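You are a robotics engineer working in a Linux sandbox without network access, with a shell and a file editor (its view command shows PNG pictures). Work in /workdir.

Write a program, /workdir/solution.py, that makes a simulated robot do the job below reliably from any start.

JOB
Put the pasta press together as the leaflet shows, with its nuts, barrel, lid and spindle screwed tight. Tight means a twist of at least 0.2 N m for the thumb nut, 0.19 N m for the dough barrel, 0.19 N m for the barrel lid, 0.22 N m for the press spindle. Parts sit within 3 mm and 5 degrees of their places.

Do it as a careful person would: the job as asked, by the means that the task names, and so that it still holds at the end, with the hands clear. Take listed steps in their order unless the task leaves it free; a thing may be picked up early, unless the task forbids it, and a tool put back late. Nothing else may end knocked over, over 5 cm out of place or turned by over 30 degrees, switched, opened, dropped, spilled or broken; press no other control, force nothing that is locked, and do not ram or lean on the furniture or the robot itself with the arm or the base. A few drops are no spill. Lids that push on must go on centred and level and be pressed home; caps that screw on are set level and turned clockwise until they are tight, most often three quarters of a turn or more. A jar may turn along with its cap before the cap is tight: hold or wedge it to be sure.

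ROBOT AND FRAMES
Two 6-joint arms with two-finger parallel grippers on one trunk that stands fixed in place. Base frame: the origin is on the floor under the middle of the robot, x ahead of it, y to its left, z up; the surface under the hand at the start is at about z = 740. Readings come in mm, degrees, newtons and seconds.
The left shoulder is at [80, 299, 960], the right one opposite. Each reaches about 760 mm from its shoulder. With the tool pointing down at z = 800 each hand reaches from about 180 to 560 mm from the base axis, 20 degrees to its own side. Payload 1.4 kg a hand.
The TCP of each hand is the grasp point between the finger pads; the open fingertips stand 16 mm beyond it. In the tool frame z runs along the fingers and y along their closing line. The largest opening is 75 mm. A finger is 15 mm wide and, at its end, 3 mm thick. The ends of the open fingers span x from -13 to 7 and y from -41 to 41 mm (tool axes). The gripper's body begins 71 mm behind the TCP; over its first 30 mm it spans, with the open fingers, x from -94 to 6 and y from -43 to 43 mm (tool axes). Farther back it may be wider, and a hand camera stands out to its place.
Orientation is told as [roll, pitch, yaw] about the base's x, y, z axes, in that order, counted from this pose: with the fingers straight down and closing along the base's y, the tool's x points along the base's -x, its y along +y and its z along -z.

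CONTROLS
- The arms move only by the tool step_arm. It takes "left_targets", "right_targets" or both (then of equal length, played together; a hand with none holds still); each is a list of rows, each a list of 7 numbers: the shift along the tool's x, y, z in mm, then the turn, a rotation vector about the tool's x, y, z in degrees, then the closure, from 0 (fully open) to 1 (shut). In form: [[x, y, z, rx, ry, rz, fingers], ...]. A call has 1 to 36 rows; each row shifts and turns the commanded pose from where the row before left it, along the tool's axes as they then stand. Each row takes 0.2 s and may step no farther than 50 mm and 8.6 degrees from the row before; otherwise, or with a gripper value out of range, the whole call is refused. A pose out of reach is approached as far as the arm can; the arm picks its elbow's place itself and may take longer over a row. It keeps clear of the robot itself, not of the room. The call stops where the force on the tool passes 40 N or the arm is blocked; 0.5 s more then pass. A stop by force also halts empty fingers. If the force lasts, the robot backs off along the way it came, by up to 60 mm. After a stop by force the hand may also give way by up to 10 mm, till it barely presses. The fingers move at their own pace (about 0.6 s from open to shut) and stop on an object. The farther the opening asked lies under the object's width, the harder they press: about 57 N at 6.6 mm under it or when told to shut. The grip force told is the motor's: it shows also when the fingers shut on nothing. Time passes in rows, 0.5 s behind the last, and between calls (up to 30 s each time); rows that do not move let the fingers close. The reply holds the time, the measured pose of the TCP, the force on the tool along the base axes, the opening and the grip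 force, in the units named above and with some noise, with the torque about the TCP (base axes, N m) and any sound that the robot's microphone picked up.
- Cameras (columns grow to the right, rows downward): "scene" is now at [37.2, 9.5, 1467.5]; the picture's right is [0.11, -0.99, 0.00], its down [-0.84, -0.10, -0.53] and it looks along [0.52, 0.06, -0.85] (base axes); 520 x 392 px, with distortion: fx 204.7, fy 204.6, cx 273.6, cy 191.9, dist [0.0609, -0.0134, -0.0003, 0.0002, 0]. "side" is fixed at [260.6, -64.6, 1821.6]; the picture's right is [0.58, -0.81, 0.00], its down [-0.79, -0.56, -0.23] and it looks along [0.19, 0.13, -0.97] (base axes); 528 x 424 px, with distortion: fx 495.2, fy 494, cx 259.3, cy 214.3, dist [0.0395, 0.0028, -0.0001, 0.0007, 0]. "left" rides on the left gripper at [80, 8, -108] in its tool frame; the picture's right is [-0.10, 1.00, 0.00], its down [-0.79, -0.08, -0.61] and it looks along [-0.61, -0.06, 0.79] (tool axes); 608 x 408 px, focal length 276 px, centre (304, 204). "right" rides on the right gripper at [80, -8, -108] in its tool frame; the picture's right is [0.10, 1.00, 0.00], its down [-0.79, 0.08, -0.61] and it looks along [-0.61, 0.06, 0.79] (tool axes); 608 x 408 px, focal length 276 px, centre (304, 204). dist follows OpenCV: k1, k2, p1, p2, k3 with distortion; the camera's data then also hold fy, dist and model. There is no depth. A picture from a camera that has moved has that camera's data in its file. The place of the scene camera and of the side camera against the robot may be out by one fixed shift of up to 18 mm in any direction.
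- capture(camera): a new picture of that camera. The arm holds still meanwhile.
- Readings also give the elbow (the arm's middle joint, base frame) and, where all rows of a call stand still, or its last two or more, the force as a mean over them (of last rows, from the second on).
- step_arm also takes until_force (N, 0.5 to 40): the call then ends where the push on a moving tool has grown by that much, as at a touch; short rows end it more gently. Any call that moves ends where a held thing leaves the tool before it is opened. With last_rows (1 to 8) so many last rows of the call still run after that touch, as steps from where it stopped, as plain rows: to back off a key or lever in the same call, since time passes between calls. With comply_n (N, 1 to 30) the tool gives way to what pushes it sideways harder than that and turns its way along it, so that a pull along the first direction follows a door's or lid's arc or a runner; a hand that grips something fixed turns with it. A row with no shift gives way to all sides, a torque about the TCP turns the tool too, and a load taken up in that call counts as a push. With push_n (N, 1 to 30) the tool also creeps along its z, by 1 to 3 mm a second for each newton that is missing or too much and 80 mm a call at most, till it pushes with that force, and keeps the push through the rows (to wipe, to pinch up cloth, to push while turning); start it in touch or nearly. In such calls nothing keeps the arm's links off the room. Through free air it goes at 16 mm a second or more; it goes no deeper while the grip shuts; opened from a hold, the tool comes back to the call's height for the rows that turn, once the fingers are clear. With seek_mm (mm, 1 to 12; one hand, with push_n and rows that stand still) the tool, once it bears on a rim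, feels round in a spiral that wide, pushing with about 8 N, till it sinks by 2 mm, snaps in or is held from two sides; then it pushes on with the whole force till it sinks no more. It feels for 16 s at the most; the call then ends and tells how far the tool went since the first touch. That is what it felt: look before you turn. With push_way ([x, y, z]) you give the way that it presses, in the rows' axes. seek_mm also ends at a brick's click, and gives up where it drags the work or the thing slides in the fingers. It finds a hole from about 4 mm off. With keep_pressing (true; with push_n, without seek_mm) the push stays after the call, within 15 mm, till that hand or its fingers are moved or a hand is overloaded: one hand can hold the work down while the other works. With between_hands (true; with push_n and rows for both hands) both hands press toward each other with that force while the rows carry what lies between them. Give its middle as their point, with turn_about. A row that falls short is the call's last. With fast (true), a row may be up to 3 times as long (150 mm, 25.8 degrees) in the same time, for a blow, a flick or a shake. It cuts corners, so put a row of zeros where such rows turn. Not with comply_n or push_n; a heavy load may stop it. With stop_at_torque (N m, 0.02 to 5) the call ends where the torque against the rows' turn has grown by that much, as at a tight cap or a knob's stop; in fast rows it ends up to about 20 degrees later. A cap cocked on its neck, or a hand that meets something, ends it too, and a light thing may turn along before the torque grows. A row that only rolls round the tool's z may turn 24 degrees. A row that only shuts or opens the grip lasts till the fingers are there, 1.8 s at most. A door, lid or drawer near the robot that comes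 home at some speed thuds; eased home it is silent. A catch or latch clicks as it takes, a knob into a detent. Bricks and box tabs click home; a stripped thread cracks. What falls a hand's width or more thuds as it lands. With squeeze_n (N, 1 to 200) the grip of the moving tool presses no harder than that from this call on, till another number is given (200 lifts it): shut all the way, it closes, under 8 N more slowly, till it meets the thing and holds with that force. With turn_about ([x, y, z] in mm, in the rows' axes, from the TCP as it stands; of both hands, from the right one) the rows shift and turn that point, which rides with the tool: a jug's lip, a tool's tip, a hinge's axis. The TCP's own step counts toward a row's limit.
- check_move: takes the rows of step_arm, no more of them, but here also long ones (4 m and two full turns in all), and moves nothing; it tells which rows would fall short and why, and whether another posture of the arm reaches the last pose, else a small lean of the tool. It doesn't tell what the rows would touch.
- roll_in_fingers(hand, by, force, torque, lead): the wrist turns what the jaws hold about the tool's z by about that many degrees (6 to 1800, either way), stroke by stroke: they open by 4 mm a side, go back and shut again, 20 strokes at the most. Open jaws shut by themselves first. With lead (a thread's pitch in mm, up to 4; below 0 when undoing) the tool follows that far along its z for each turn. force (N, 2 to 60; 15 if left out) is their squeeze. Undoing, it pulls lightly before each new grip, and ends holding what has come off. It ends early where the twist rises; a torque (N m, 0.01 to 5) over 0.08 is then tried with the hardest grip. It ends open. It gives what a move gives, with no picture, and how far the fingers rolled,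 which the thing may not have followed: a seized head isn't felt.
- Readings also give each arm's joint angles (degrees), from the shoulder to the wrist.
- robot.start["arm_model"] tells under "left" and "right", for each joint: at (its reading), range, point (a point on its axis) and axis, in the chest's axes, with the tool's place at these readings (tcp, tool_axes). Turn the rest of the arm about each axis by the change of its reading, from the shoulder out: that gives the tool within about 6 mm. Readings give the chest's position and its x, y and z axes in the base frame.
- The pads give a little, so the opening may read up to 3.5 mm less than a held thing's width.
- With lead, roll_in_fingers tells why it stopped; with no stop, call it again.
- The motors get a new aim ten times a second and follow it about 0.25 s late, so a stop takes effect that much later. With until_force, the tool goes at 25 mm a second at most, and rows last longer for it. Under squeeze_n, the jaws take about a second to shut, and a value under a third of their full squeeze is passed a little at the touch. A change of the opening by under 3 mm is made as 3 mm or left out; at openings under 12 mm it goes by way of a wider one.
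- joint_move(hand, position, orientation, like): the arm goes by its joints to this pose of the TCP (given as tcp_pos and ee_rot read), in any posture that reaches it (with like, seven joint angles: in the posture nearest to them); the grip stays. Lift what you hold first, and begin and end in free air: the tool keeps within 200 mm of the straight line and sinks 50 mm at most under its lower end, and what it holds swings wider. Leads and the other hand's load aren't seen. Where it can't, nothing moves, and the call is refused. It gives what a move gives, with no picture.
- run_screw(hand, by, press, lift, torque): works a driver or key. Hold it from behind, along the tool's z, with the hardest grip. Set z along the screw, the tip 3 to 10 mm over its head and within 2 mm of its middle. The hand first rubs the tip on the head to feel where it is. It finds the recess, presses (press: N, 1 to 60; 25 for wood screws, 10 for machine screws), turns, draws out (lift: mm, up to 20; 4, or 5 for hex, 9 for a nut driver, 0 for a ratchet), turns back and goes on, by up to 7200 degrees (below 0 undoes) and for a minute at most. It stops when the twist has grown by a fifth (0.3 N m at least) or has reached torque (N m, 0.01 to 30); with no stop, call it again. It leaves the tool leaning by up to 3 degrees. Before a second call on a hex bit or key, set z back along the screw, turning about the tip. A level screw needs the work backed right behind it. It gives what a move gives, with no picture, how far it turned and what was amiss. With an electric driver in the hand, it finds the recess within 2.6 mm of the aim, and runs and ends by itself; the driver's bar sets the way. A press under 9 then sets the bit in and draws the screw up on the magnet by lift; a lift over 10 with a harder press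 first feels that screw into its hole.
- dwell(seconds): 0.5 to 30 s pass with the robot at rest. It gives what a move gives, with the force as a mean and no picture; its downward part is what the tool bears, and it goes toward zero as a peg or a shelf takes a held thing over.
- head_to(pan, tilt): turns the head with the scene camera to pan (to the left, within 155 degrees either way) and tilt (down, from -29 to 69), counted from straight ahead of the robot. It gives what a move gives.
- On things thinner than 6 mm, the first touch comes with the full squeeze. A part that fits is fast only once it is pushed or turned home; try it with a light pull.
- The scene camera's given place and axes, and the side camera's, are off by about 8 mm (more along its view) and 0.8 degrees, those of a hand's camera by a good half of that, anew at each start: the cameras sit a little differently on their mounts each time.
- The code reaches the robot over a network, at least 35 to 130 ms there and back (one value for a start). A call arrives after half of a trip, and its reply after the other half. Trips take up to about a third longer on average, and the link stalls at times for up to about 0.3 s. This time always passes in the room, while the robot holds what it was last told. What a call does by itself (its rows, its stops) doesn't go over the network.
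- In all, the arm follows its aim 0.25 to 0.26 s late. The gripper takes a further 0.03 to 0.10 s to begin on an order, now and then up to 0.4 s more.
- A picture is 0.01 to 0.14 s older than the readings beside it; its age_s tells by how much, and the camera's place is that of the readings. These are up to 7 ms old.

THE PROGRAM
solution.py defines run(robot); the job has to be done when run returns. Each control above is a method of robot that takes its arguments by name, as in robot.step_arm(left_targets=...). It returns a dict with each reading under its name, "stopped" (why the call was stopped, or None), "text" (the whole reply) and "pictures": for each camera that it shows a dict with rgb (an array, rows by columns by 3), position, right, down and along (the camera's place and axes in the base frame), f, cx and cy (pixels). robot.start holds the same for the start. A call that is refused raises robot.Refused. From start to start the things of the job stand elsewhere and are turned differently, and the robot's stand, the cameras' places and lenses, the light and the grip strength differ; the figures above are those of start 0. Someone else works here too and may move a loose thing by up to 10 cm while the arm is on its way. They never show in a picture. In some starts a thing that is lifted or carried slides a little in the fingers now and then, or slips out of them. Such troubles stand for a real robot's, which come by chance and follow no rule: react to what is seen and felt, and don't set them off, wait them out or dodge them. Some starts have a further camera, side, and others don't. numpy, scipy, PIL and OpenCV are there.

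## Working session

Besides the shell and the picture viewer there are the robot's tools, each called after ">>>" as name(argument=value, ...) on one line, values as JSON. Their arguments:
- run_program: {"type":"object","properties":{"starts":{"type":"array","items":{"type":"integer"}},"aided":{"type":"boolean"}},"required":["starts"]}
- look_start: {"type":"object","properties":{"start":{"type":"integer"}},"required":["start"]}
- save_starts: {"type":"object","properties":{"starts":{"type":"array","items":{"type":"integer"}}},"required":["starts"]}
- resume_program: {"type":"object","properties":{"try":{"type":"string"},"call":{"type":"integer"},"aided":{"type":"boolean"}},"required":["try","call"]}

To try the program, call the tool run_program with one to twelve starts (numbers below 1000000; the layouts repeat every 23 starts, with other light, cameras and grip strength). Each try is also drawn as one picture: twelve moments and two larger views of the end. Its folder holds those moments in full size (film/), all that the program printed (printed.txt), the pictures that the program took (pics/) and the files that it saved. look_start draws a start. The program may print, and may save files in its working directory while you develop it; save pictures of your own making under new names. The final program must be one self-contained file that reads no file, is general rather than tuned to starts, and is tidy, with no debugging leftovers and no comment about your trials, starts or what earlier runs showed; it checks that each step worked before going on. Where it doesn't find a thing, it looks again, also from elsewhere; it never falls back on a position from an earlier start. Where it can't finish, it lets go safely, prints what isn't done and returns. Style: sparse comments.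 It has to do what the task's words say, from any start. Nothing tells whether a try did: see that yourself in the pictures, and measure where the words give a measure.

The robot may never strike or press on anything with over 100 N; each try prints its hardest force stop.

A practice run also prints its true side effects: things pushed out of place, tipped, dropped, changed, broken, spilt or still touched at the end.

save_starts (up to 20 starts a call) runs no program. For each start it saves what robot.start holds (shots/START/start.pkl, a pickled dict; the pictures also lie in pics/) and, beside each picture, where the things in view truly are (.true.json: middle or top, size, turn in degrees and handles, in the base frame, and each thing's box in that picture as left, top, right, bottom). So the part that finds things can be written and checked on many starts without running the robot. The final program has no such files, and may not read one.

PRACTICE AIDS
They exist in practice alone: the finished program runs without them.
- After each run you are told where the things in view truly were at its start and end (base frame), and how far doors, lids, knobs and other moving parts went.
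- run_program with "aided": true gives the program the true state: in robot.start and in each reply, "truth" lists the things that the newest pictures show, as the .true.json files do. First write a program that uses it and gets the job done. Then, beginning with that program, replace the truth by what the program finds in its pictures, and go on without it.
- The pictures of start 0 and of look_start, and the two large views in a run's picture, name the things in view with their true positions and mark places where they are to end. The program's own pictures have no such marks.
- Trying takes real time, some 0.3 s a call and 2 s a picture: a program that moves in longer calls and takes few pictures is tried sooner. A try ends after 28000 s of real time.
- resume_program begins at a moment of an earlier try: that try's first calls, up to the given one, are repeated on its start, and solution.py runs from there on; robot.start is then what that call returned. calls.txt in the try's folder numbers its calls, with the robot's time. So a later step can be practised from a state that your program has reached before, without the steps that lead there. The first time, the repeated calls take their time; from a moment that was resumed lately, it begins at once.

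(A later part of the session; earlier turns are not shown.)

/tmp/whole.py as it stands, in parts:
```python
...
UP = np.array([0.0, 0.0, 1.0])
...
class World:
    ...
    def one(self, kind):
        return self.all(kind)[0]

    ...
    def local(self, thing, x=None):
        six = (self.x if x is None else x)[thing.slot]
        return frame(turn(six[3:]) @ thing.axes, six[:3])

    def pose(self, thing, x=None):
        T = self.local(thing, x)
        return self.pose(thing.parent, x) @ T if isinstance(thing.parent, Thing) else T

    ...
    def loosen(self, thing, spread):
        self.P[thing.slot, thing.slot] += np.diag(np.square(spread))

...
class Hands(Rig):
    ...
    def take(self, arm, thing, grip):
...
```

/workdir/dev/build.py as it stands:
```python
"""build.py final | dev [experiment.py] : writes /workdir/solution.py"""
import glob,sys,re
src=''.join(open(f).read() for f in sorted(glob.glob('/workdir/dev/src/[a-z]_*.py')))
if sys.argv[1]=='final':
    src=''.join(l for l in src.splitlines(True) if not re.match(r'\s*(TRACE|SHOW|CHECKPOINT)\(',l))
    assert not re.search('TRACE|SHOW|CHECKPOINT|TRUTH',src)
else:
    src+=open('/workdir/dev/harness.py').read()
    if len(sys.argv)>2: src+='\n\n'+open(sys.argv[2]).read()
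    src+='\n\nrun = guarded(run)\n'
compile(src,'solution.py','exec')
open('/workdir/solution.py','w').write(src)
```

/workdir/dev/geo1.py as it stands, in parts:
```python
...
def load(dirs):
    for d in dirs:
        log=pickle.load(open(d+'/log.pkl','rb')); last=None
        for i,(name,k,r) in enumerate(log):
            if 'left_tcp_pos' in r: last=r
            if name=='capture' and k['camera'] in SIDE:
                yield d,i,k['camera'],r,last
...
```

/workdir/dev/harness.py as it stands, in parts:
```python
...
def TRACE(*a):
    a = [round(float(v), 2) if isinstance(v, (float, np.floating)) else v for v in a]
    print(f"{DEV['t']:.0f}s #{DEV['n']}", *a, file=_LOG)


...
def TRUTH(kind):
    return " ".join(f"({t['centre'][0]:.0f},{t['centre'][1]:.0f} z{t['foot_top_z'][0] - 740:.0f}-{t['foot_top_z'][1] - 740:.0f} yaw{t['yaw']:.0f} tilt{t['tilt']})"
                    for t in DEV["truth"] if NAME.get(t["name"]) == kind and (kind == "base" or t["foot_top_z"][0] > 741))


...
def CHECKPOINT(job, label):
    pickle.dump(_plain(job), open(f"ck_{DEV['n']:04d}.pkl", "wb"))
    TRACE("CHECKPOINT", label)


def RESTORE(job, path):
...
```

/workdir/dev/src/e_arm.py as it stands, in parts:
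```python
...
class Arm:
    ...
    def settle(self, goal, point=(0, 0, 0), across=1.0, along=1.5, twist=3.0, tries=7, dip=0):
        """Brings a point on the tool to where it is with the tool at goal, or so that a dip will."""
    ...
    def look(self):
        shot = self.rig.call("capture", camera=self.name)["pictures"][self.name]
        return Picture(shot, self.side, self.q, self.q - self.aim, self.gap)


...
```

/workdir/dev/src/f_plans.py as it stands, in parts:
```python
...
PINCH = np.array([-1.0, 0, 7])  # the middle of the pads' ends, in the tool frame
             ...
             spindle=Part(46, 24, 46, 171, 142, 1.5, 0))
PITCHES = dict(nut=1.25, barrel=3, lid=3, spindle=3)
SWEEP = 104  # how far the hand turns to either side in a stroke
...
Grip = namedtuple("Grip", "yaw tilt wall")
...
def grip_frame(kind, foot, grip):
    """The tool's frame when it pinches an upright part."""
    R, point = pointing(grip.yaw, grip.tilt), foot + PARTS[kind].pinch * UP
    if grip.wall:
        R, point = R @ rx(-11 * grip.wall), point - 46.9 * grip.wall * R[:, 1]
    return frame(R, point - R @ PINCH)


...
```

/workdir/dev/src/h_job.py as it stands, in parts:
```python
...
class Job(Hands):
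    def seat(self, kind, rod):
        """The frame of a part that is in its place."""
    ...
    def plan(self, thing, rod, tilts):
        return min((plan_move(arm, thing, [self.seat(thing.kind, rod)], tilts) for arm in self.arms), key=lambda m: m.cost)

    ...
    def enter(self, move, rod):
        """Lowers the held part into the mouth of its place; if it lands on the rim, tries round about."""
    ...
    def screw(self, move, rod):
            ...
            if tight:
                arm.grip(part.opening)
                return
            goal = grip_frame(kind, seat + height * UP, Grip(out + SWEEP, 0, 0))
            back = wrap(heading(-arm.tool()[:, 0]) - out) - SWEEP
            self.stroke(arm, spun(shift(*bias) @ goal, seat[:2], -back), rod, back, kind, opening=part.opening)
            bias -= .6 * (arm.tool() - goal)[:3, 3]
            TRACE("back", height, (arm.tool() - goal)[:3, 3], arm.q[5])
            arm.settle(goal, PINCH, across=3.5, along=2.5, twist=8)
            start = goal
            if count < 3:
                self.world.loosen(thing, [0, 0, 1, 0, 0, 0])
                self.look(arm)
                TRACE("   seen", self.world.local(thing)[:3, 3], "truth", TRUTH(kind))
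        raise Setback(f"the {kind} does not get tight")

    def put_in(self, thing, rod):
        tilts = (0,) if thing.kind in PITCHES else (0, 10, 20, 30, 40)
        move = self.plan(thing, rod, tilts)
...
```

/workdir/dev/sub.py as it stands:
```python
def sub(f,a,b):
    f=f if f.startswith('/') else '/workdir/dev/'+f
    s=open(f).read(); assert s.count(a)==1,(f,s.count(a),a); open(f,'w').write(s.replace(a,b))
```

>>> resume_program(try="021_start5", call=287, aided=true)

```text
start 5: the program ran to its end; ended at 617 s after 120 calls; force stops 0; side effects: none; picture: runs/027_start5/film.png
truly, at the start (base frame, mm): pasta press base middle [520.0, -18.0, 787.0], turned -89.0 degrees; pasta dish middle [522.0, 347.0, 753.0], turned 10.0 degrees; three-armed plate middle [646.0, -216.0, 749.0], turned -86.0 degrees; wooden leg middle [345.0, -135.0, 770.0], turned -58.0 degrees; wooden leg middle [495.0, -211.0, 770.0], turned -118.0 degrees; wooden leg middle [537.0, -143.0, 770.0], turned -24.0 degrees; pasta die middle [408.0, 126.0, 749.0], turned 35.0 degrees; dough piston middle [658.0, 56.0, 761.0], turned 170.0 degrees; dough barrel middle [528.0, 226.0, 778.0], turned -5.0 degrees; barrel lid middle [661.0, 302.0, 751.0], turned 166.0 degrees; press spindle middle [388.0, -368.0, 767.0], turned 114.0 degrees; thumb nut middle [421.0, -464.0, 747.0], turned -34.0 degrees; thumb nut middle [380.0, -206.0, 747.0], turned -32.0 degrees; thumb nut middle [439.0, -169.0, 747.0], turned 22.0 degrees; spindle holder middle [525.0, -365.0, 755.0], turned -90.0 degrees; small reamer cone middle [565.0, -545.0, 760.0], turned -90.0 degrees
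truly, at the end (base frame, mm): pasta press base middle [300.0, -16.0, 787.0], turned 20.0 degrees; pasta dish middle [300.0, -16.0, 767.0], turned -33.0 degrees; three-armed plate middle [316.0, -20.0, 823.0], turned -100.0 degrees; wooden leg middle [365.0, -28.0, 784.0], turned -45.0 degrees; wooden leg middle [257.0, -68.0, 784.0], turned -92.0 degrees; wooden leg middle [277.0, 45.0, 784.0], turned 4.0 degrees; pasta die middle [299.0, -18.0, 831.0], turned 6.0 degrees; dough piston middle [658.0, 56.0, 761.0], turned 170.0 degrees; dough barrel middle [299.0, -17.0, 861.0], turned -91.0 degrees; barrel lid middle [661.0, 302.0, 751.0], turned 166.0 degrees; press spindle middle [388.0, -368.0, 767.0], turned 114.0 degrees; thumb nut middle [421.0, -464.0, 747.0], turned -34.0 degrees; thumb nut middle [258.0, -67.0, 829.0], turned 37.0 degrees; thumb nut middle [439.0, -169.0, 747.0], turned 22.0 degrees; spindle holder middle [525.0, -365.0, 755.0], turned -90.0 degrees; fine juice sieve middle [500.0, -685.0, 753.0], turned -90.0 degrees
```

```bash
cd /workdir/runs/027_start5; grep -v "settle\|send stopped\| look \| held " out.txt | cut -c1-220 | sed 's/  */ /g'; grep -c settle out.txt
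```

```text
375s #287 PUT IN nut 0 0.81 right Grip(yaw=16.41396134747456, tilt=0, wall=0) Grip(yaw=121.9157282597921, tilt=0, wall=0)
384s #295 take nut pinch at [-0.92 -0.73 5.52] lean [0.34 0.56 0.34]
385s #296 gap 25.7 59.0
397s #305 peck nut [0.62 1.64 4.23] [-0.61 -0.73 -3.15] lean 0.33 [-0.01 1.8 -0.33 0.26 0.03 0.05]
398s #306 peck nut [0.62 1.64 4.23] [ 0.09 1.51 -7.12] lean 0.89 [-0.51 1.83 -1.56 -1.1 0.65 1.6 ]
398s #306 CHECKPOINT entered
401s #307 stroke 0 [ 0.78 0.45 18.05] 91.58 [-0.04 -0.49 0.53 -0.98 0.09 1.84] [-0.61 0.21 0.13] 25.7
406s #308 back 5.32 [-0.71 -2.46 0.16] -99.83
406s #309 seen [-0.23 65.93 87.97] truth (258,-67 z89-103 yaw-101 tilt0)
410s #310 stroke 1 [-0.02 1.59 18.24] 90.42 [-0.41 -1.05 0.34 -0.18 -0.17 2.32] [ 0.08 -0.34 0.13] 25.0
415s #311 back 4.6 [-0.25 -0.36 -1.33] -99.76
415s #312 seen [-0.4 65.87 87.38] truth (258,-67 z88-102 yaw55 tilt0)
420s #313 stroke 2 [-0.17 1.55 17.39] 91.1 [-0.49 -1.01 0.28 -0.23 0.59 1.65] [-0.22 -0.08 0.08] 25.4
424s #314 back 3.87 [-1.5 -0.18 -0.12] -99.98
424s #315 seen [-0.46 65.86 86.86] truth (258,-67 z87-101 yaw-154 tilt0)
430s #316 stroke 3 [ 0.45 0.71 17.17] 90.85 [-0.43 -0.96 0.38 -0.4 0.39 1.91] [-0.15 -0.26 0.14] 25.7
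434s #317 back 3.15 [ 1.55 -1.91 -0.03] -100.04
440s #318 stroke 4 [-1. 2.91 16.76] 90.68 [-0.66 -1. 0.44 -0.31 0.78 2.09] [-0.11 -0.23 0.13] 25.7
444s #319 back 2.43 [ 0.15 0.41 -0.02] -99.81
450s #320 stroke 5 [ 0.08 1.27 16.3 ] 90.9 [-0.48 -0.92 0.46 -0.51 0.49 1.86] [-0.08 -0.32 0.09] 25.0
454s #321 back 1.71 [ 1.18 1.18 -0.35] -99.76
459s #322 stroke 6 [ 0.29 1.25 14.46] 91.08 [-0.45 -1.05 0.33 -0.26 0.49 1.69] [-0.14 -0.12 0.11] 25.4
463s #323 back 0.98 [-0.91 0.59 -0.56] -99.44
468s #324 stroke 7 [ 0.84 0.62 14.06] 90.76 [-0.33 -1.04 0.41 -0.35 0.49 2.01] [-0.15 -0.28 0.1 ] 25.7
472s #325 back 0.26 [-0.36 -1.11 -0.56] -99.99
477s #326 stroke 8 [ 0.14 1.19 13.67] 91.06 [-0.53 -0.95 0.4 -0.42 0.39 1.71] [-0.27 -0.18 0.07] 25.7
481s #327 back 0 [ 1.56 -0.28 0.76] -99.87
486s #328 stroke 9 [-0.82 2.46 13.22] 90.68 [-0.46 -1.09 0.41 -0.29 0.98 2.09] [ 0.1 -0.39 0.13] 25.0
490s #329 back 0 [-1.48 0.34 -1.3 ] -99.37
494s #330 STOPPED step_arm stopped in row 14 (right hand): the torque grew by the amount asked; the commanded pose is now the measured one
494s #330 stroke 10 [ 0.4 0.49 13. ] 43.68 [ 0. -0.3 -0.15 0. 0. 0. ] [-0.34 0.15 -0.44] 25.4
496s #332 tighten 3 [-0.33 -1.52 1.02 -1.14 0.94 3.37] [-0.56 0.25 0.57] 25.0
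500s #336 FITTED nut 0.88 [-0.29 66.24 81.95] 0.05
500s #336 truth (258,-67 z82-96 yaw37 tilt0) (300,-16 z0-95 yaw20 tilt0)
500s #336 CHECKPOINT nut
500s #336 PUT IN die 0 2.27 left Grip(yaw=-26.510904015613683, tilt=0, wall=0) Grip(yaw=-53.04114004765772, tilt=0, wall=0)
516s #344 take die pinch at [-0.83 0.31 8.06] lean [-0.38 0.59 0.28]
518s #345 gap 42.1 59.6
529s #356 peck die [ 1.18 -1.32 5.66] [-0.41 0.93 -2.97] lean 0.42 [-0.02 1.64 -0.69 0.4 -0.1 -0.01]
531s #357 peck die [ 1.18 -1.32 5.66] [ -0.64 0.04 -10.63] lean 0.85 [ 0.07 1.66 -0.49 0.9 -0.04 0.08]
531s #357 CHECKPOINT entered
535s #361 FITTED die 0.8 [ 0.07 0.94 81.29] 0.03
535s #361 truth (299,-17 z82-100 yaw8 tilt0) (300,-16 z0-95 yaw20 tilt0)
535s #361 CHECKPOINT die
535s #361 PUT IN barrel 0 0.47 left Grip(yaw=-68.9916426552287, tilt=0, wall=0) Grip(yaw=18.913216930229012, tilt=0, wall=0)
545s #370 take barrel pinch at [-1.15 0.91 6.36] lean [ 0.47 0.34 -0.34]
547s #371 gap 57.3 58.7
568s #387 peck barrel [ 0.6 -0.83 4.62] [-1.72 0.5 -2.28] lean 1.07 [ 0.08 1.5 -1.08 0.28 0.55 0.06]
568s #387 CHECKPOINT entered
572s #388 stroke 0 [ 1.57 -0.55 63.62] 94.15 [-0.4 -2.01 0.98 -2.04 0.24 1.78] [-0.01 -0.02 0.11] 57.3
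575s #389 back 7.14 [-1.03 -2.08 2.06] -99.74
575s #390 seen [ 0.06 1.12 85.1 ] truth (299,-17 z86-163 yaw-91 tilt0)
582s #391 stroke 1 [ 3.29 1.14 65.95] 94.37 [-0.71 -1.43 0.93 -1.07 0.62 1.56] [-0.24 0.15 0.1 ] 56.6
586s #392 back 5.4 [ 1.84 -0.25 2.27] -99.28
586s #393 seen [ 0.04 1.05 84.12] truth (299,-17 z85-162 yaw60 tilt0)
592s #394 stroke 2 [ 1.74 0.27 64.18] 93.85 [-0.48 -1.64 1.26 -1.37 -1.33 2.08] [-0.62 -0.06 0.08] 56.6
596s #395 back 3.67 [-0.59 0.49 0.31] -99.64
596s #396 seen [ 0.02 0.98 82.82] truth (299,-17 z84-161 yaw-145 tilt0)
602s #397 stroke 3 [ 2.18 0.72 61.48] 93.82 [-0.42 -1.34 0.53 -0.63 -1.04 2.13] [-0.6 -0.22 0.1 ] 56.9
605s #398 back 1.94 [-0.47 -1.72 0.39] -99.41
609s #399 STOPPED step_arm stopped in row 9 (left hand): the torque grew by the amount asked; the commanded pose is now the measured one
609s #399 stroke 4 [-0.49 1.95 59.79] -8.13 [ 0. -0.3 -0.15 0. 0. 0. ] [-0.21 0.02 -0.44] 56.9
611s #401 tighten 3 [-0.42 -0.28 -1.14 -0.11 -0.03 3.27] [ 0.08 -0.15 0.44] 56.9
612s #402 tighten 5 [-0.39 -0.27 -0.12 -1.32 0. 3.29] [ 0.3 -0.07 0.43] 56.9
613s #403 tighten 7 [-0.34 -0.25 -0.2 1.11 -0.02 3.35] [ 0.18 -0.1 0.46] 56.9
616s #407 FITTED barrel 0.82 [ 0.34 0.47 81.34] 0.14
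616s #407 truth (299,-17 z82-159 yaw-91 tilt0) (300,-16 z0-95 yaw20 tilt0)
616s #407 CHECKPOINT barrel
616s #407 END cpu 5
46
```

```bash
cd /workdir/dev; cat > e.py <<'EOF'
from sub import sub
sub('src/f_plans.py','dict(nut=1.25, barrel=3, lid=3, spindle=3)','dict(nut=1.25, barrel=2, lid=2, spindle=2)')
sub('src/h_job.py','''            arm.settle(goal, PINCH, across=3.5, along=2.5, twist=8)
            start = goal
            if count < 3:
                self.world.loosen(thing, [0, 0, 1, 0, 0, 0])
                self.look(arm)
                TRACE("   seen", self.world.local(thing)[:3, 3], "truth", TRUTH(kind))
''','''            if count < 3:
                self.world.loosen(thing, [0, 0, 2, 0, 0, 0])
                self.look(arm)
                height = self.world.pose(thing)[2, 3] - seat[2]
                TRACE("   seen", self.world.local(thing)[:3, 3], "truth", TRUTH(kind))
            start = grip_frame(kind, seat + height * UP, Grip(out + SWEEP, 0, 0))
            arm.settle(start, PINCH, across=3.5, along=2.5, twist=8)
''')
EOF
python e.py; cat > exp/x4.py <<'EOF'
def run(robot):
    job = Job(robot)
    RESTORE(job, "/workdir/runs/027_start5/ck_0407.pkl")
    w = job.world
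    job.free = pickle.load(open("/workdir/runs/014_start5/ck_0109.pkl", "rb"))["job"]["free"]
    for thing, rod in ((w.one("piston"), 0), (w.one("lid"), 0)):
        job.put_in(thing, rod)
        CHECKPOINT(job, thing.kind)
    thing = w.one("spindle")
    move = job.plan(thing, 0, (0,))
    TRACE(move.cost, move.arm.name, move.take, move.put)
    job.take(move.arm, thing, move.take)
    CHECKPOINT(job, "held")
    job.enter(move, 0)
    job.look(move.arm)
    TRACE(TRUTH("spindle"), TRUTH("piston"))
    CHECKPOINT(job, "entered")
EOF
python build.py dev exp/x4.py
```

```text
(no output)
```

>>> resume_program(try="027_start5", call=407, aided=true)

```text
start 5: the program ran to its end; ended at 889 s after 210 calls; force stops 0; side effects: pp spindle is still touched; picture: runs/028_start5/film.png
truly, at the start (base frame, mm): pasta press base middle [520.0, -18.0, 787.0], turned -89.0 degrees; pasta dish middle [522.0, 347.0, 753.0], turned 10.0 degrees; three-armed plate middle [646.0, -216.0, 749.0], turned -86.0 degrees; wooden leg middle [345.0, -135.0, 770.0], turned -58.0 degrees; wooden leg middle [495.0, -211.0, 770.0], turned -118.0 degrees; wooden leg middle [537.0, -143.0, 770.0], turned -24.0 degrees; pasta die middle [408.0, 126.0, 749.0], turned 35.0 degrees; dough piston middle [658.0, 56.0, 761.0], turned 170.0 degrees; dough barrel middle [528.0, 226.0, 778.0], turned -5.0 degrees; barrel lid middle [661.0, 302.0, 751.0], turned 166.0 degrees; press spindle middle [388.0, -368.0, 767.0], turned 114.0 degrees; thumb nut middle [421.0, -464.0, 747.0], turned -34.0 degrees; thumb nut middle [380.0, -206.0, 747.0], turned -32.0 degrees; thumb nut middle [439.0, -169.0, 747.0], turned 22.0 degrees; spindle holder middle [525.0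, -365.0, 755.0], turned -90.0 degrees; small reamer cone middle [565.0, -545.0, 760.0], turned -90.0 degrees
truly, at the end (base frame, mm): pasta press base middle [300.0, -16.0, 787.0], turned 20.0 degrees; pasta dish middle [300.0, -16.0, 767.0], turned -33.0 degrees; three-armed plate middle [316.0, -20.0, 823.0], turned -100.0 degrees; wooden leg middle [365.0, -28.0, 784.0], turned -45.0 degrees; wooden leg middle [257.0, -68.0, 784.0], turned -92.0 degrees; wooden leg middle [277.0, 45.0, 784.0], turned 4.0 degrees; pasta die middle [299.0, -18.0, 831.0], turned 6.0 degrees; dough piston middle [300.0, -17.0, 861.0], turned 139.0 degrees; dough barrel middle [299.0, -17.0, 861.0], turned -91.0 degrees; barrel lid middle [299.0, -17.0, 900.0], turned 97.0 degrees; press spindle middle [305.0, -20.0, 939.0], turned -41.0 degrees; thumb nut middle [421.0, -464.0, 747.0], turned -34.0 degrees; thumb nut middle [258.0, -67.0, 829.0], turned 37.0 degrees; thumb nut middle [439.0, -169.0, 747.0], turned 22.0 degrees
```

```bash
cd /workdir/runs/028_start5; grep -v "settle\|send stopped\| look " out.txt | cut -c1-220 | sed 's/  */ /g'; grep -c settle out.txt
```

```text
616s #407 PUT IN piston 0 1.15 left Grip(yaw=-22.15252229774934, tilt=40, wall=0) Grip(yaw=-53.05300978357404, tilt=40, wall=0)
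642s #427 take piston pinch at [-2.41 -0.68 6.46] lean [ 0.12 -0.76 0.29]
643s #428 gap 12.9 59.1
645s #430 held 0.72 [19.92 0.04 35.23] [0.22 0.14 0.38 1. 0.38 1.21]
651s #432 held 0.94 [19.86 0.08 35.18] [0.19 0.1 0.33 0.99 0.32 1.22]
652s #434 held 0.92 [19.92 0.09 35.15] [0.19 0.1 0.31 1. 0.33 1.24]
656s #438 held 0.96 [20.01 0.1 35.06] [0.19 0.09 0.31 1.02 0.33 1.26]
658s #439 peck piston [ 0.96 -0.61 5.5 ] [ 1.02 0.88 -1.6 ] lean 0.88 [-0.13 1.58 -0.4 -0.22 -0.15 -0.04]
660s #440 peck piston [ 0.96 -0.61 5.5 ] [ 1.55 1.16 -9.67] lean 1.85 [-0.08 1.22 -0.37 0.1 -0.01 -0.02]
660s #440 CHECKPOINT entered
661s #441 slide [ 1.29 0.08 -28.53] [-0.23 0.64 0.93 -1.76 -0.64 0.15]
662s #442 slide [ 1.27 -0.45 -34.05] [ 0.15 1.11 0.85 -1.74 1.04 0.92]
663s #443 slide [ 1.21 -0.55 -34.15] [-0.27 1.09 0.85 -1.72 0.04 0.03]
667s #447 FITTED piston None [ 0.4 0.59 100. ] 0.02
667s #447 truth (300,-17 z100-142 yaw139 tilt0) (300,-16 z0-95 yaw20 tilt0)
667s #447 CHECKPOINT piston
667s #447 aside lid 5.59 left Grip(yaw=0.21682558451142314, tilt=30, wall=0) Grip(yaw=-23.31770838675507, tilt=30, wall=0) [350. 175.]
679s #455 take lid pinch at [-0.51 0.09 6.64] lean [-0.2 0.27 -0.14]
681s #456 gap 56.6 58.9
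682s #458 held 0.78 [ 6.08 0.08 17.53] [0.23 0.14 0.35 0.84 0.25 1.33]
687s #460 held 0.89 [ 6.09 0.09 17.49] [0.2 0.11 0.31 0.82 0.2 1.35]
691s #462 set down [347.82 178.28 741.02] 0.45
694s #466 PUT IN lid 0 1.28 left Grip(yaw=-22.95907483501765, tilt=0, wall=0) Grip(yaw=30.84107953935751, tilt=0, wall=0)
702s #473 take lid pinch at [-0.13 -0.26 6.88] lean [-0.24 0.32 0.12]
704s #474 gap 56.6 58.6
706s #476 held 0.85 [ 0.35 0. 19.35] [0.22 0.13 0.29 0.48 0.39 1.53]
710s #478 held 0.77 [ 0.46 -0. 19.28] [0.19 0.1 0.27 0.39 0.4 1.56]
712s #480 held 0.78 [ 0.36 -0.03 19.37] [0.18 0.09 0.26 0.37 0.39 1.59]
716s #484 held 0.76 [ 0.35 -0.02 19.41] [0.19 0.09 0.26 0.36 0.4 1.61]
718s #485 peck lid [ 0.42 -1.03 5.64] [-1.53 -0.82 -1.66] lean 1.03 [ 0.14 1.76 -0.43 -0.03 0.22 0.04]
718s #485 CHECKPOINT entered
722s #486 stroke 0 [ 0.64 -0.39 15.62] 93.52 [-0.28 -1.9 0.86 -1.13 -0.89 2.67] [-0.72 -0.35 0.13] 56.6
726s #487 back 3.2 [-1.79 -2.22 -0.15] -100.26
726s #488 seen [ 0.01 0.47 152.25] truth (299,-17 z153-175 yaw10 tilt0)
728s #489 STOPPED step_arm stopped in row 5 (left hand): the torque grew by the amount asked; the commanded pose is now the measured one
728s #489 stroke 1 [-1.77 -2. 16.01] -76.64 [ 0. -0.3 -0.15 0. 0. 0. ] [-0.7 -0.39 -0.11] 56.9
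730s #491 tighten 3 [-0.2 1.29 -1.54 1.39 -0.92 1.57] [ 0.01 -0.1 0.11] 56.9
731s #492 tighten 5 [-0.02 1.26 -1.52 1.41 0.78 1.46] [ 0.05 -0.23 0.12] 56.9
732s #493 tighten 7 [-0.25 1.08 -1.25 1.19 -1.06 1.22] [-0.17 -0.11 0.14] 56.9
733s #494 tighten 9 [ 0.02 1.23 -1.46 0.16 -0.09 1.48] [ 0.08 -0.05 0.09] 56.9
734s #495 tighten 11 [-0.27 1.32 -1.57 1.42 -1.06 1.48] [0.2 0.13 0.14] 56.9
735s #496 tighten 13 [-0.26 1.34 -1.56 1.32 -1. 1.89] [0.34 0.24 0.1 ] 56.9
736s #497 tighten 15 [-0.26 1.21 -1.38 1.21 -0.13 1.59] [0.08 0.07 0.11] 56.9
737s #498 tighten 17 [-0.25 0.99 -1.05 -0.19 -1. 1.29] [-0.07 0. 0.13] 56.9
738s #499 tighten 19 [-0.28 1.04 -1.11 -0.15 -0.17 1.27] [ 0.14 -0.03 0.13] 56.9
739s #500 tighten 21 [-0.31 1.07 -1.18 -0.11 -1.07 1.43] [0.04 0.03 0.07] 56.9
740s #501 tighten 23 [-0.3 1.24 -1.46 1.3 -1.09 1.64] [0.24 0.19 0.13] 56.9
741s #502 tighten 25 [-0.29 1.12 -1.29 1.15 -1.12 1.34] [0.11 0.01 0.08] 56.9
742s #503 tighten 27 [-0.23 1.2 -1.35 -1.23 -0.92 1.3 ] [0.13 0.13 0.13] 56.9
743s #504 tighten 29 [-0.29 1.34 -1.61 1.43 0.79 1.65] [0.56 0.07 0.13] 56.9
746s #506 back 1.1 [ 0.12 -1.36 -0.59] -99.75
746s #507 seen [ 0.04 0.48 151.82] truth (299,-17 z153-175 yaw-40 tilt0)
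748s #508 STOPPED step_arm stopped in row 5 (left hand): the torque grew by the amount asked; the commanded pose is now the measured one
748s #508 stroke 2 [-0.62 -1.47 12.96] -76.77 [ 0. -0.3 -0.15 0. 0. 0. ] [-0.78 -0.38 -0.11] 56.9
750s #510 tighten 3 [-0.19 1.26 -1.46 1.28 -0.06 1.26] [-0.26 -0.27 0.17] 56.9
751s #511 tighten 5 [ 0.03 1.24 -1.49 1.39 -0.91 1.27] [-0.13 -0.12 0.13] 56.9
752s #512 tighten 7 [-0.23 1.16 -1.34 1.31 0.78 0.82] [-0.16 -0.32 0.12] 56.9
753s #513 tighten 9 [-0.14 1.21 -1.47 1.35 -1.17 1.11] [-0.2 -0.13 0.09] 56.9
754s #514 tighten 11 [-0.29 1.18 -1.43 1.35 -1.16 1.15] [-0.19 -0.06 0.1 ] 56.9
755s #515 tighten 13 [-0.31 1.23 -1.51 1.41 -1.14 1.33] [-0.07 -0.03 0.13] 56.9
756s #516 tighten 15 [-0.32 1.43 -1.78 1.59 -1.17 1.61] [0.1 0.16 0.13] 56.9
757s #517 tighten 17 [-0.33 1.46 -1.84 1.64 -1.16 1.6 ] [0.31 0.26 0.12] 56.9
758s #518 tighten 19 [-0.33 1.46 -1.82 1.57 -1.1 1.9 ] [0.28 0.23 0.12] 56.9
759s #519 tighten 21 [-0.31 1.44 -1.78 1.59 -1.11 1.62] [0.28 0.21 0.1 ] 56.9
760s #520 tighten 23 [-0.34 1.37 -1.66 1.49 -1.06 1.28] [0.02 0. 0.11] 56.9
761s #521 tighten 25 [-0.31 1.29 -1.54 1.4 -1.01 1.11] [ 0. -0.02 0.14] 56.9
762s #522 tighten 27 [-0.3 1.41 -1.66 1.47 -0.09 1.41] [0.17 0.04 0.12] 56.9
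764s #523 tighten 29 [-0.31 1.26 -1.42 1.27 -1.03 1.3 ] [ 0.02 -0.02 0.15] 56.9
766s #525 back 0.67 [-0.95 -0.11 -0.1 ] -99.37
766s #526 seen [ 0.02 0.46 151.59] truth (299,-17 z152-174 yaw-91 tilt0)
768s #527 STOPPED step_arm stopped in row 5 (left hand): the torque grew by the amount asked; the commanded pose is now the measured one
768s #527 stroke 3 [-0.29 -1. 13.07] -79.47 [ 0. -0.3 -0.15 0. 0. 0. ] [-0.75 -0.35 -0.1 ] 56.9
770s #529 tighten 3 [-0.19 1.1 -1.25 1.13 -0.06 1.01] [-0.28 -0.31 0.13] 56.9
771s #530 tighten 5 [ 0.16 1.15 -1.33 -1.17 -0.91 0.76] [-0.08 -0.2 0.15] 56.9
772s #531 tighten 7 [-0.22 1.36 -1.62 1.5 0.77 1.48] [ 0.06 -0.09 0.15] 56.9
774s #532 tighten 9 [ 0. 1.05 -1.21 1.08 -1.03 0.99] [-0.39 -0.31 0.12] 56.9
774s #533 tighten 11 [-0.24 1.28 -1.57 -1.01 -0.16 1.25] [0.13 0.07 0.08] 56.9
776s #534 tighten 13 [-0. 1.38 -1.68 1.46 -1.05 1.68] [-0.06 0.01 0.14] 56.9
776s #535 tighten 15 [-0.27 1.21 -1.43 1.32 -0.19 1.32] [-0.12 -0.06 0.12] 56.9
778s #536 tighten 17 [-0.31 1.34 -1.63 1.45 -1.13 1.58] [0.04 0.13 0.15] 56.9
779s #537 tighten 19 [-0.32 1.43 -1.78 1.55 -1.11 1.86] [0.28 0.22 0.14] 56.9
780s #538 tighten 21 [-0.3 1.47 -1.8 1.56 -1.12 1.68] [0.24 0.2 0.12] 56.9
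781s #539 tighten 23 [-0.27 1.58 -1.95 1.68 -1.03 1.8 ] [0.35 0.22 0.08] 56.9
782s #540 tighten 25 [-0.24 1.32 -1.56 1.38 -0.11 1.24] [-0.04 -0.2 0.12] 56.9
783s #541 tighten 27 [-0.31 1.47 -1.78 1.56 -1.07 1.46] [0.14 0.01 0.13] 56.9
784s #542 tighten 29 [-0.29 1.57 -1.92 1.64 -1.07 1.67] [0.18 0.17 0.12] 56.9
787s #544 back 0.44 [-0.44 0.88 -1.06] -99.21
788s #545 STOPPED step_arm stopped in row 5 (left hand): the torque grew by the amount asked; the commanded pose is now the measured one
788s #545 stroke 4 [-0. -1.04 12.83] -77.59 [ 0. -0.3 -0.15 0. 0. 0. ] [-0.76 -0.3 -0.13] 56.6
790s #547 tighten 3 [-0.24 1.27 -1.58 1.4 -0.07 1.24] [-0.2 -0.23 0.11] 56.6
791s #548 tighten 5 [-0.04 1.35 -1.68 1.46 -1. 1.33] [-0.11 -0.08 0.13] 56.6
792s #549 tighten 7 [-0.24 1.32 -1.57 1.36 -0.03 1.53] [0.02 0.06 0.12] 56.6
793s #550 tighten 9 [-0.06 1.32 -1.62 1.42 -1.07 1.51] [0.05 0.03 0.12] 56.6
794s #551 tighten 11 [-0.28 1.24 -1.46 1.33 -0.11 1.39] [ 0.05 -0.02 0.17] 56.6
796s #552 tighten 13 [-0.29 1.29 -1.54 1.33 -1.01 1.57] [0.14 0.11 0.1 ] 56.6
796s #553 tighten 15 [-0.31 1.18 -1.39 1.23 -0.14 1.45] [-0.1 -0.04 0.14] 56.6
798s #554 tighten 17 [-0.33 1.3 -1.58 0.19 -1.09 1.53] [0.25 0.15 0.16] 56.6
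799s #555 tighten 19 [-0.31 1.38 -1.67 1.46 -0.99 1.54] [0.25 0.19 0.12] 56.6
800s #556 tighten 21 [-0.26 1.24 -1.52 1.32 0.85 1.49] [ 0.08 -0.2 0.14] 56.6
801s #557 tighten 23 [-0.28 1.1 -1.21 1.05 -0.92 1.26] [-0.07 -0.1 0.15] 56.6
802s #558 tighten 25 [-0.3 1.13 -1.28 -1.26 0.89 1.05] [ 0.48 -0.07 0.14] 56.6
803s #559 tighten 27 [-0.32 1.08 -1.23 1.12 -0.99 1.22] [ 0.03 -0.01 0.12] 56.6
804s #560 tighten 29 [-0.34 1.09 -1.25 -1.3 0.86 1.11] [ 0.39 -0.12 0.1 ] 56.6
807s #562 back 0 [ 0.59 -1.18 -0.13] -99.38
812s #563 stroke 5 [ 2.86 0.9 12.73] 94.28 [-0.35 -1.54 0.74 -0.88 -0.53 1.85] [-0.16 0.1 0.1 ] 56.6
816s #564 back 0 [-0.1 0.71 0.05] -99.18
822s #565 stroke 6 [ 1.98 0.28 12.99] 93.55 [-0.35 -1.79 1.22 -1.24 -0.88 2.58] [-0.75 -0.29 0.14] 56.9
826s #566 back 0 [ 0.06 -0.32 0.79] -99.24
827s #567 STOPPED step_arm stopped in row 4 (left hand): the torque grew by the amount asked; the commanded pose is now the measured one
827s #567 stroke 7 [-0.18 -0.98 14.16] -83.35 [ 0. -0.3 -0.15 0. 0. 0. ] [ 0.02 0.26 -0.41] 56.9
829s #569 tighten 3 [-0.19 1.18 -1.39 1.09 -0.05 2.49] [-0.54 -0.54 0.44] 56.9
830s #570 tighten 5 [ 0.13 1.26 -1.55 -1.2 -0.94 2.4 ] [-0.28 -0.29 0.45] 56.9
831s #571 tighten 7 [-0.31 1.26 -1.53 1.2 0.74 2.87] [-0.17 -0.26 0.42] 56.9
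832s #572 tighten 9 [-0.32 1.15 -1.41 -0.06 -1.08 2.54] [-0.36 -0.32 0.46] 56.9
836s #576 FITTED lid 0.86 [ -0.1 0.71 148.99] 0.09
836s #576 truth (299,-17 z149-171 yaw97 tilt0) (300,-16 z0-95 yaw20 tilt0)
836s #576 CHECKPOINT lid
836s #576 1.55 right Grip(yaw=-59.783975766958896, tilt=0, wall=0) Grip(yaw=145.98849730348832, tilt=0, wall=0)
858s #592 take spindle pinch at [-1.71 -0.14 6.75] lean [-0.18 -0.75 -0.27]
859s #593 gap 25.7 59.2
860s #595 held 0.77 [-2.39 0.13 52.99] [0.61 0.37 0.44 0.46 0.52 0.21]
860s #595 CHECKPOINT held
870s #598 held 0.74 [-2.09 0.2 53.15] [0.63 0.3 0.45 0.38 0.5 0.19]
872s #600 held 0.79 [-2.03 0.1 53.32] [0.63 0.27 0.46 0.34 0.49 0.19]
880s #608 held 0.72 [-2.1 0.06 53.48] [0.65 0.26 0.47 0.32 0.48 0.19]
889s #616 peck spindle [ 3.97 -0.38 5.29] [ 5.79 -3.1 -2.11] lean 0.33 [ 0.38 1.64 -0.56 0.09 0.16 0.06]
889s #617 (305,-20 z171-227 yaw-41 tilt1) (300,-17 z100-142 yaw139 tilt0)
889s #617 CHECKPOINT entered
889s #617 END cpu 5
69
```

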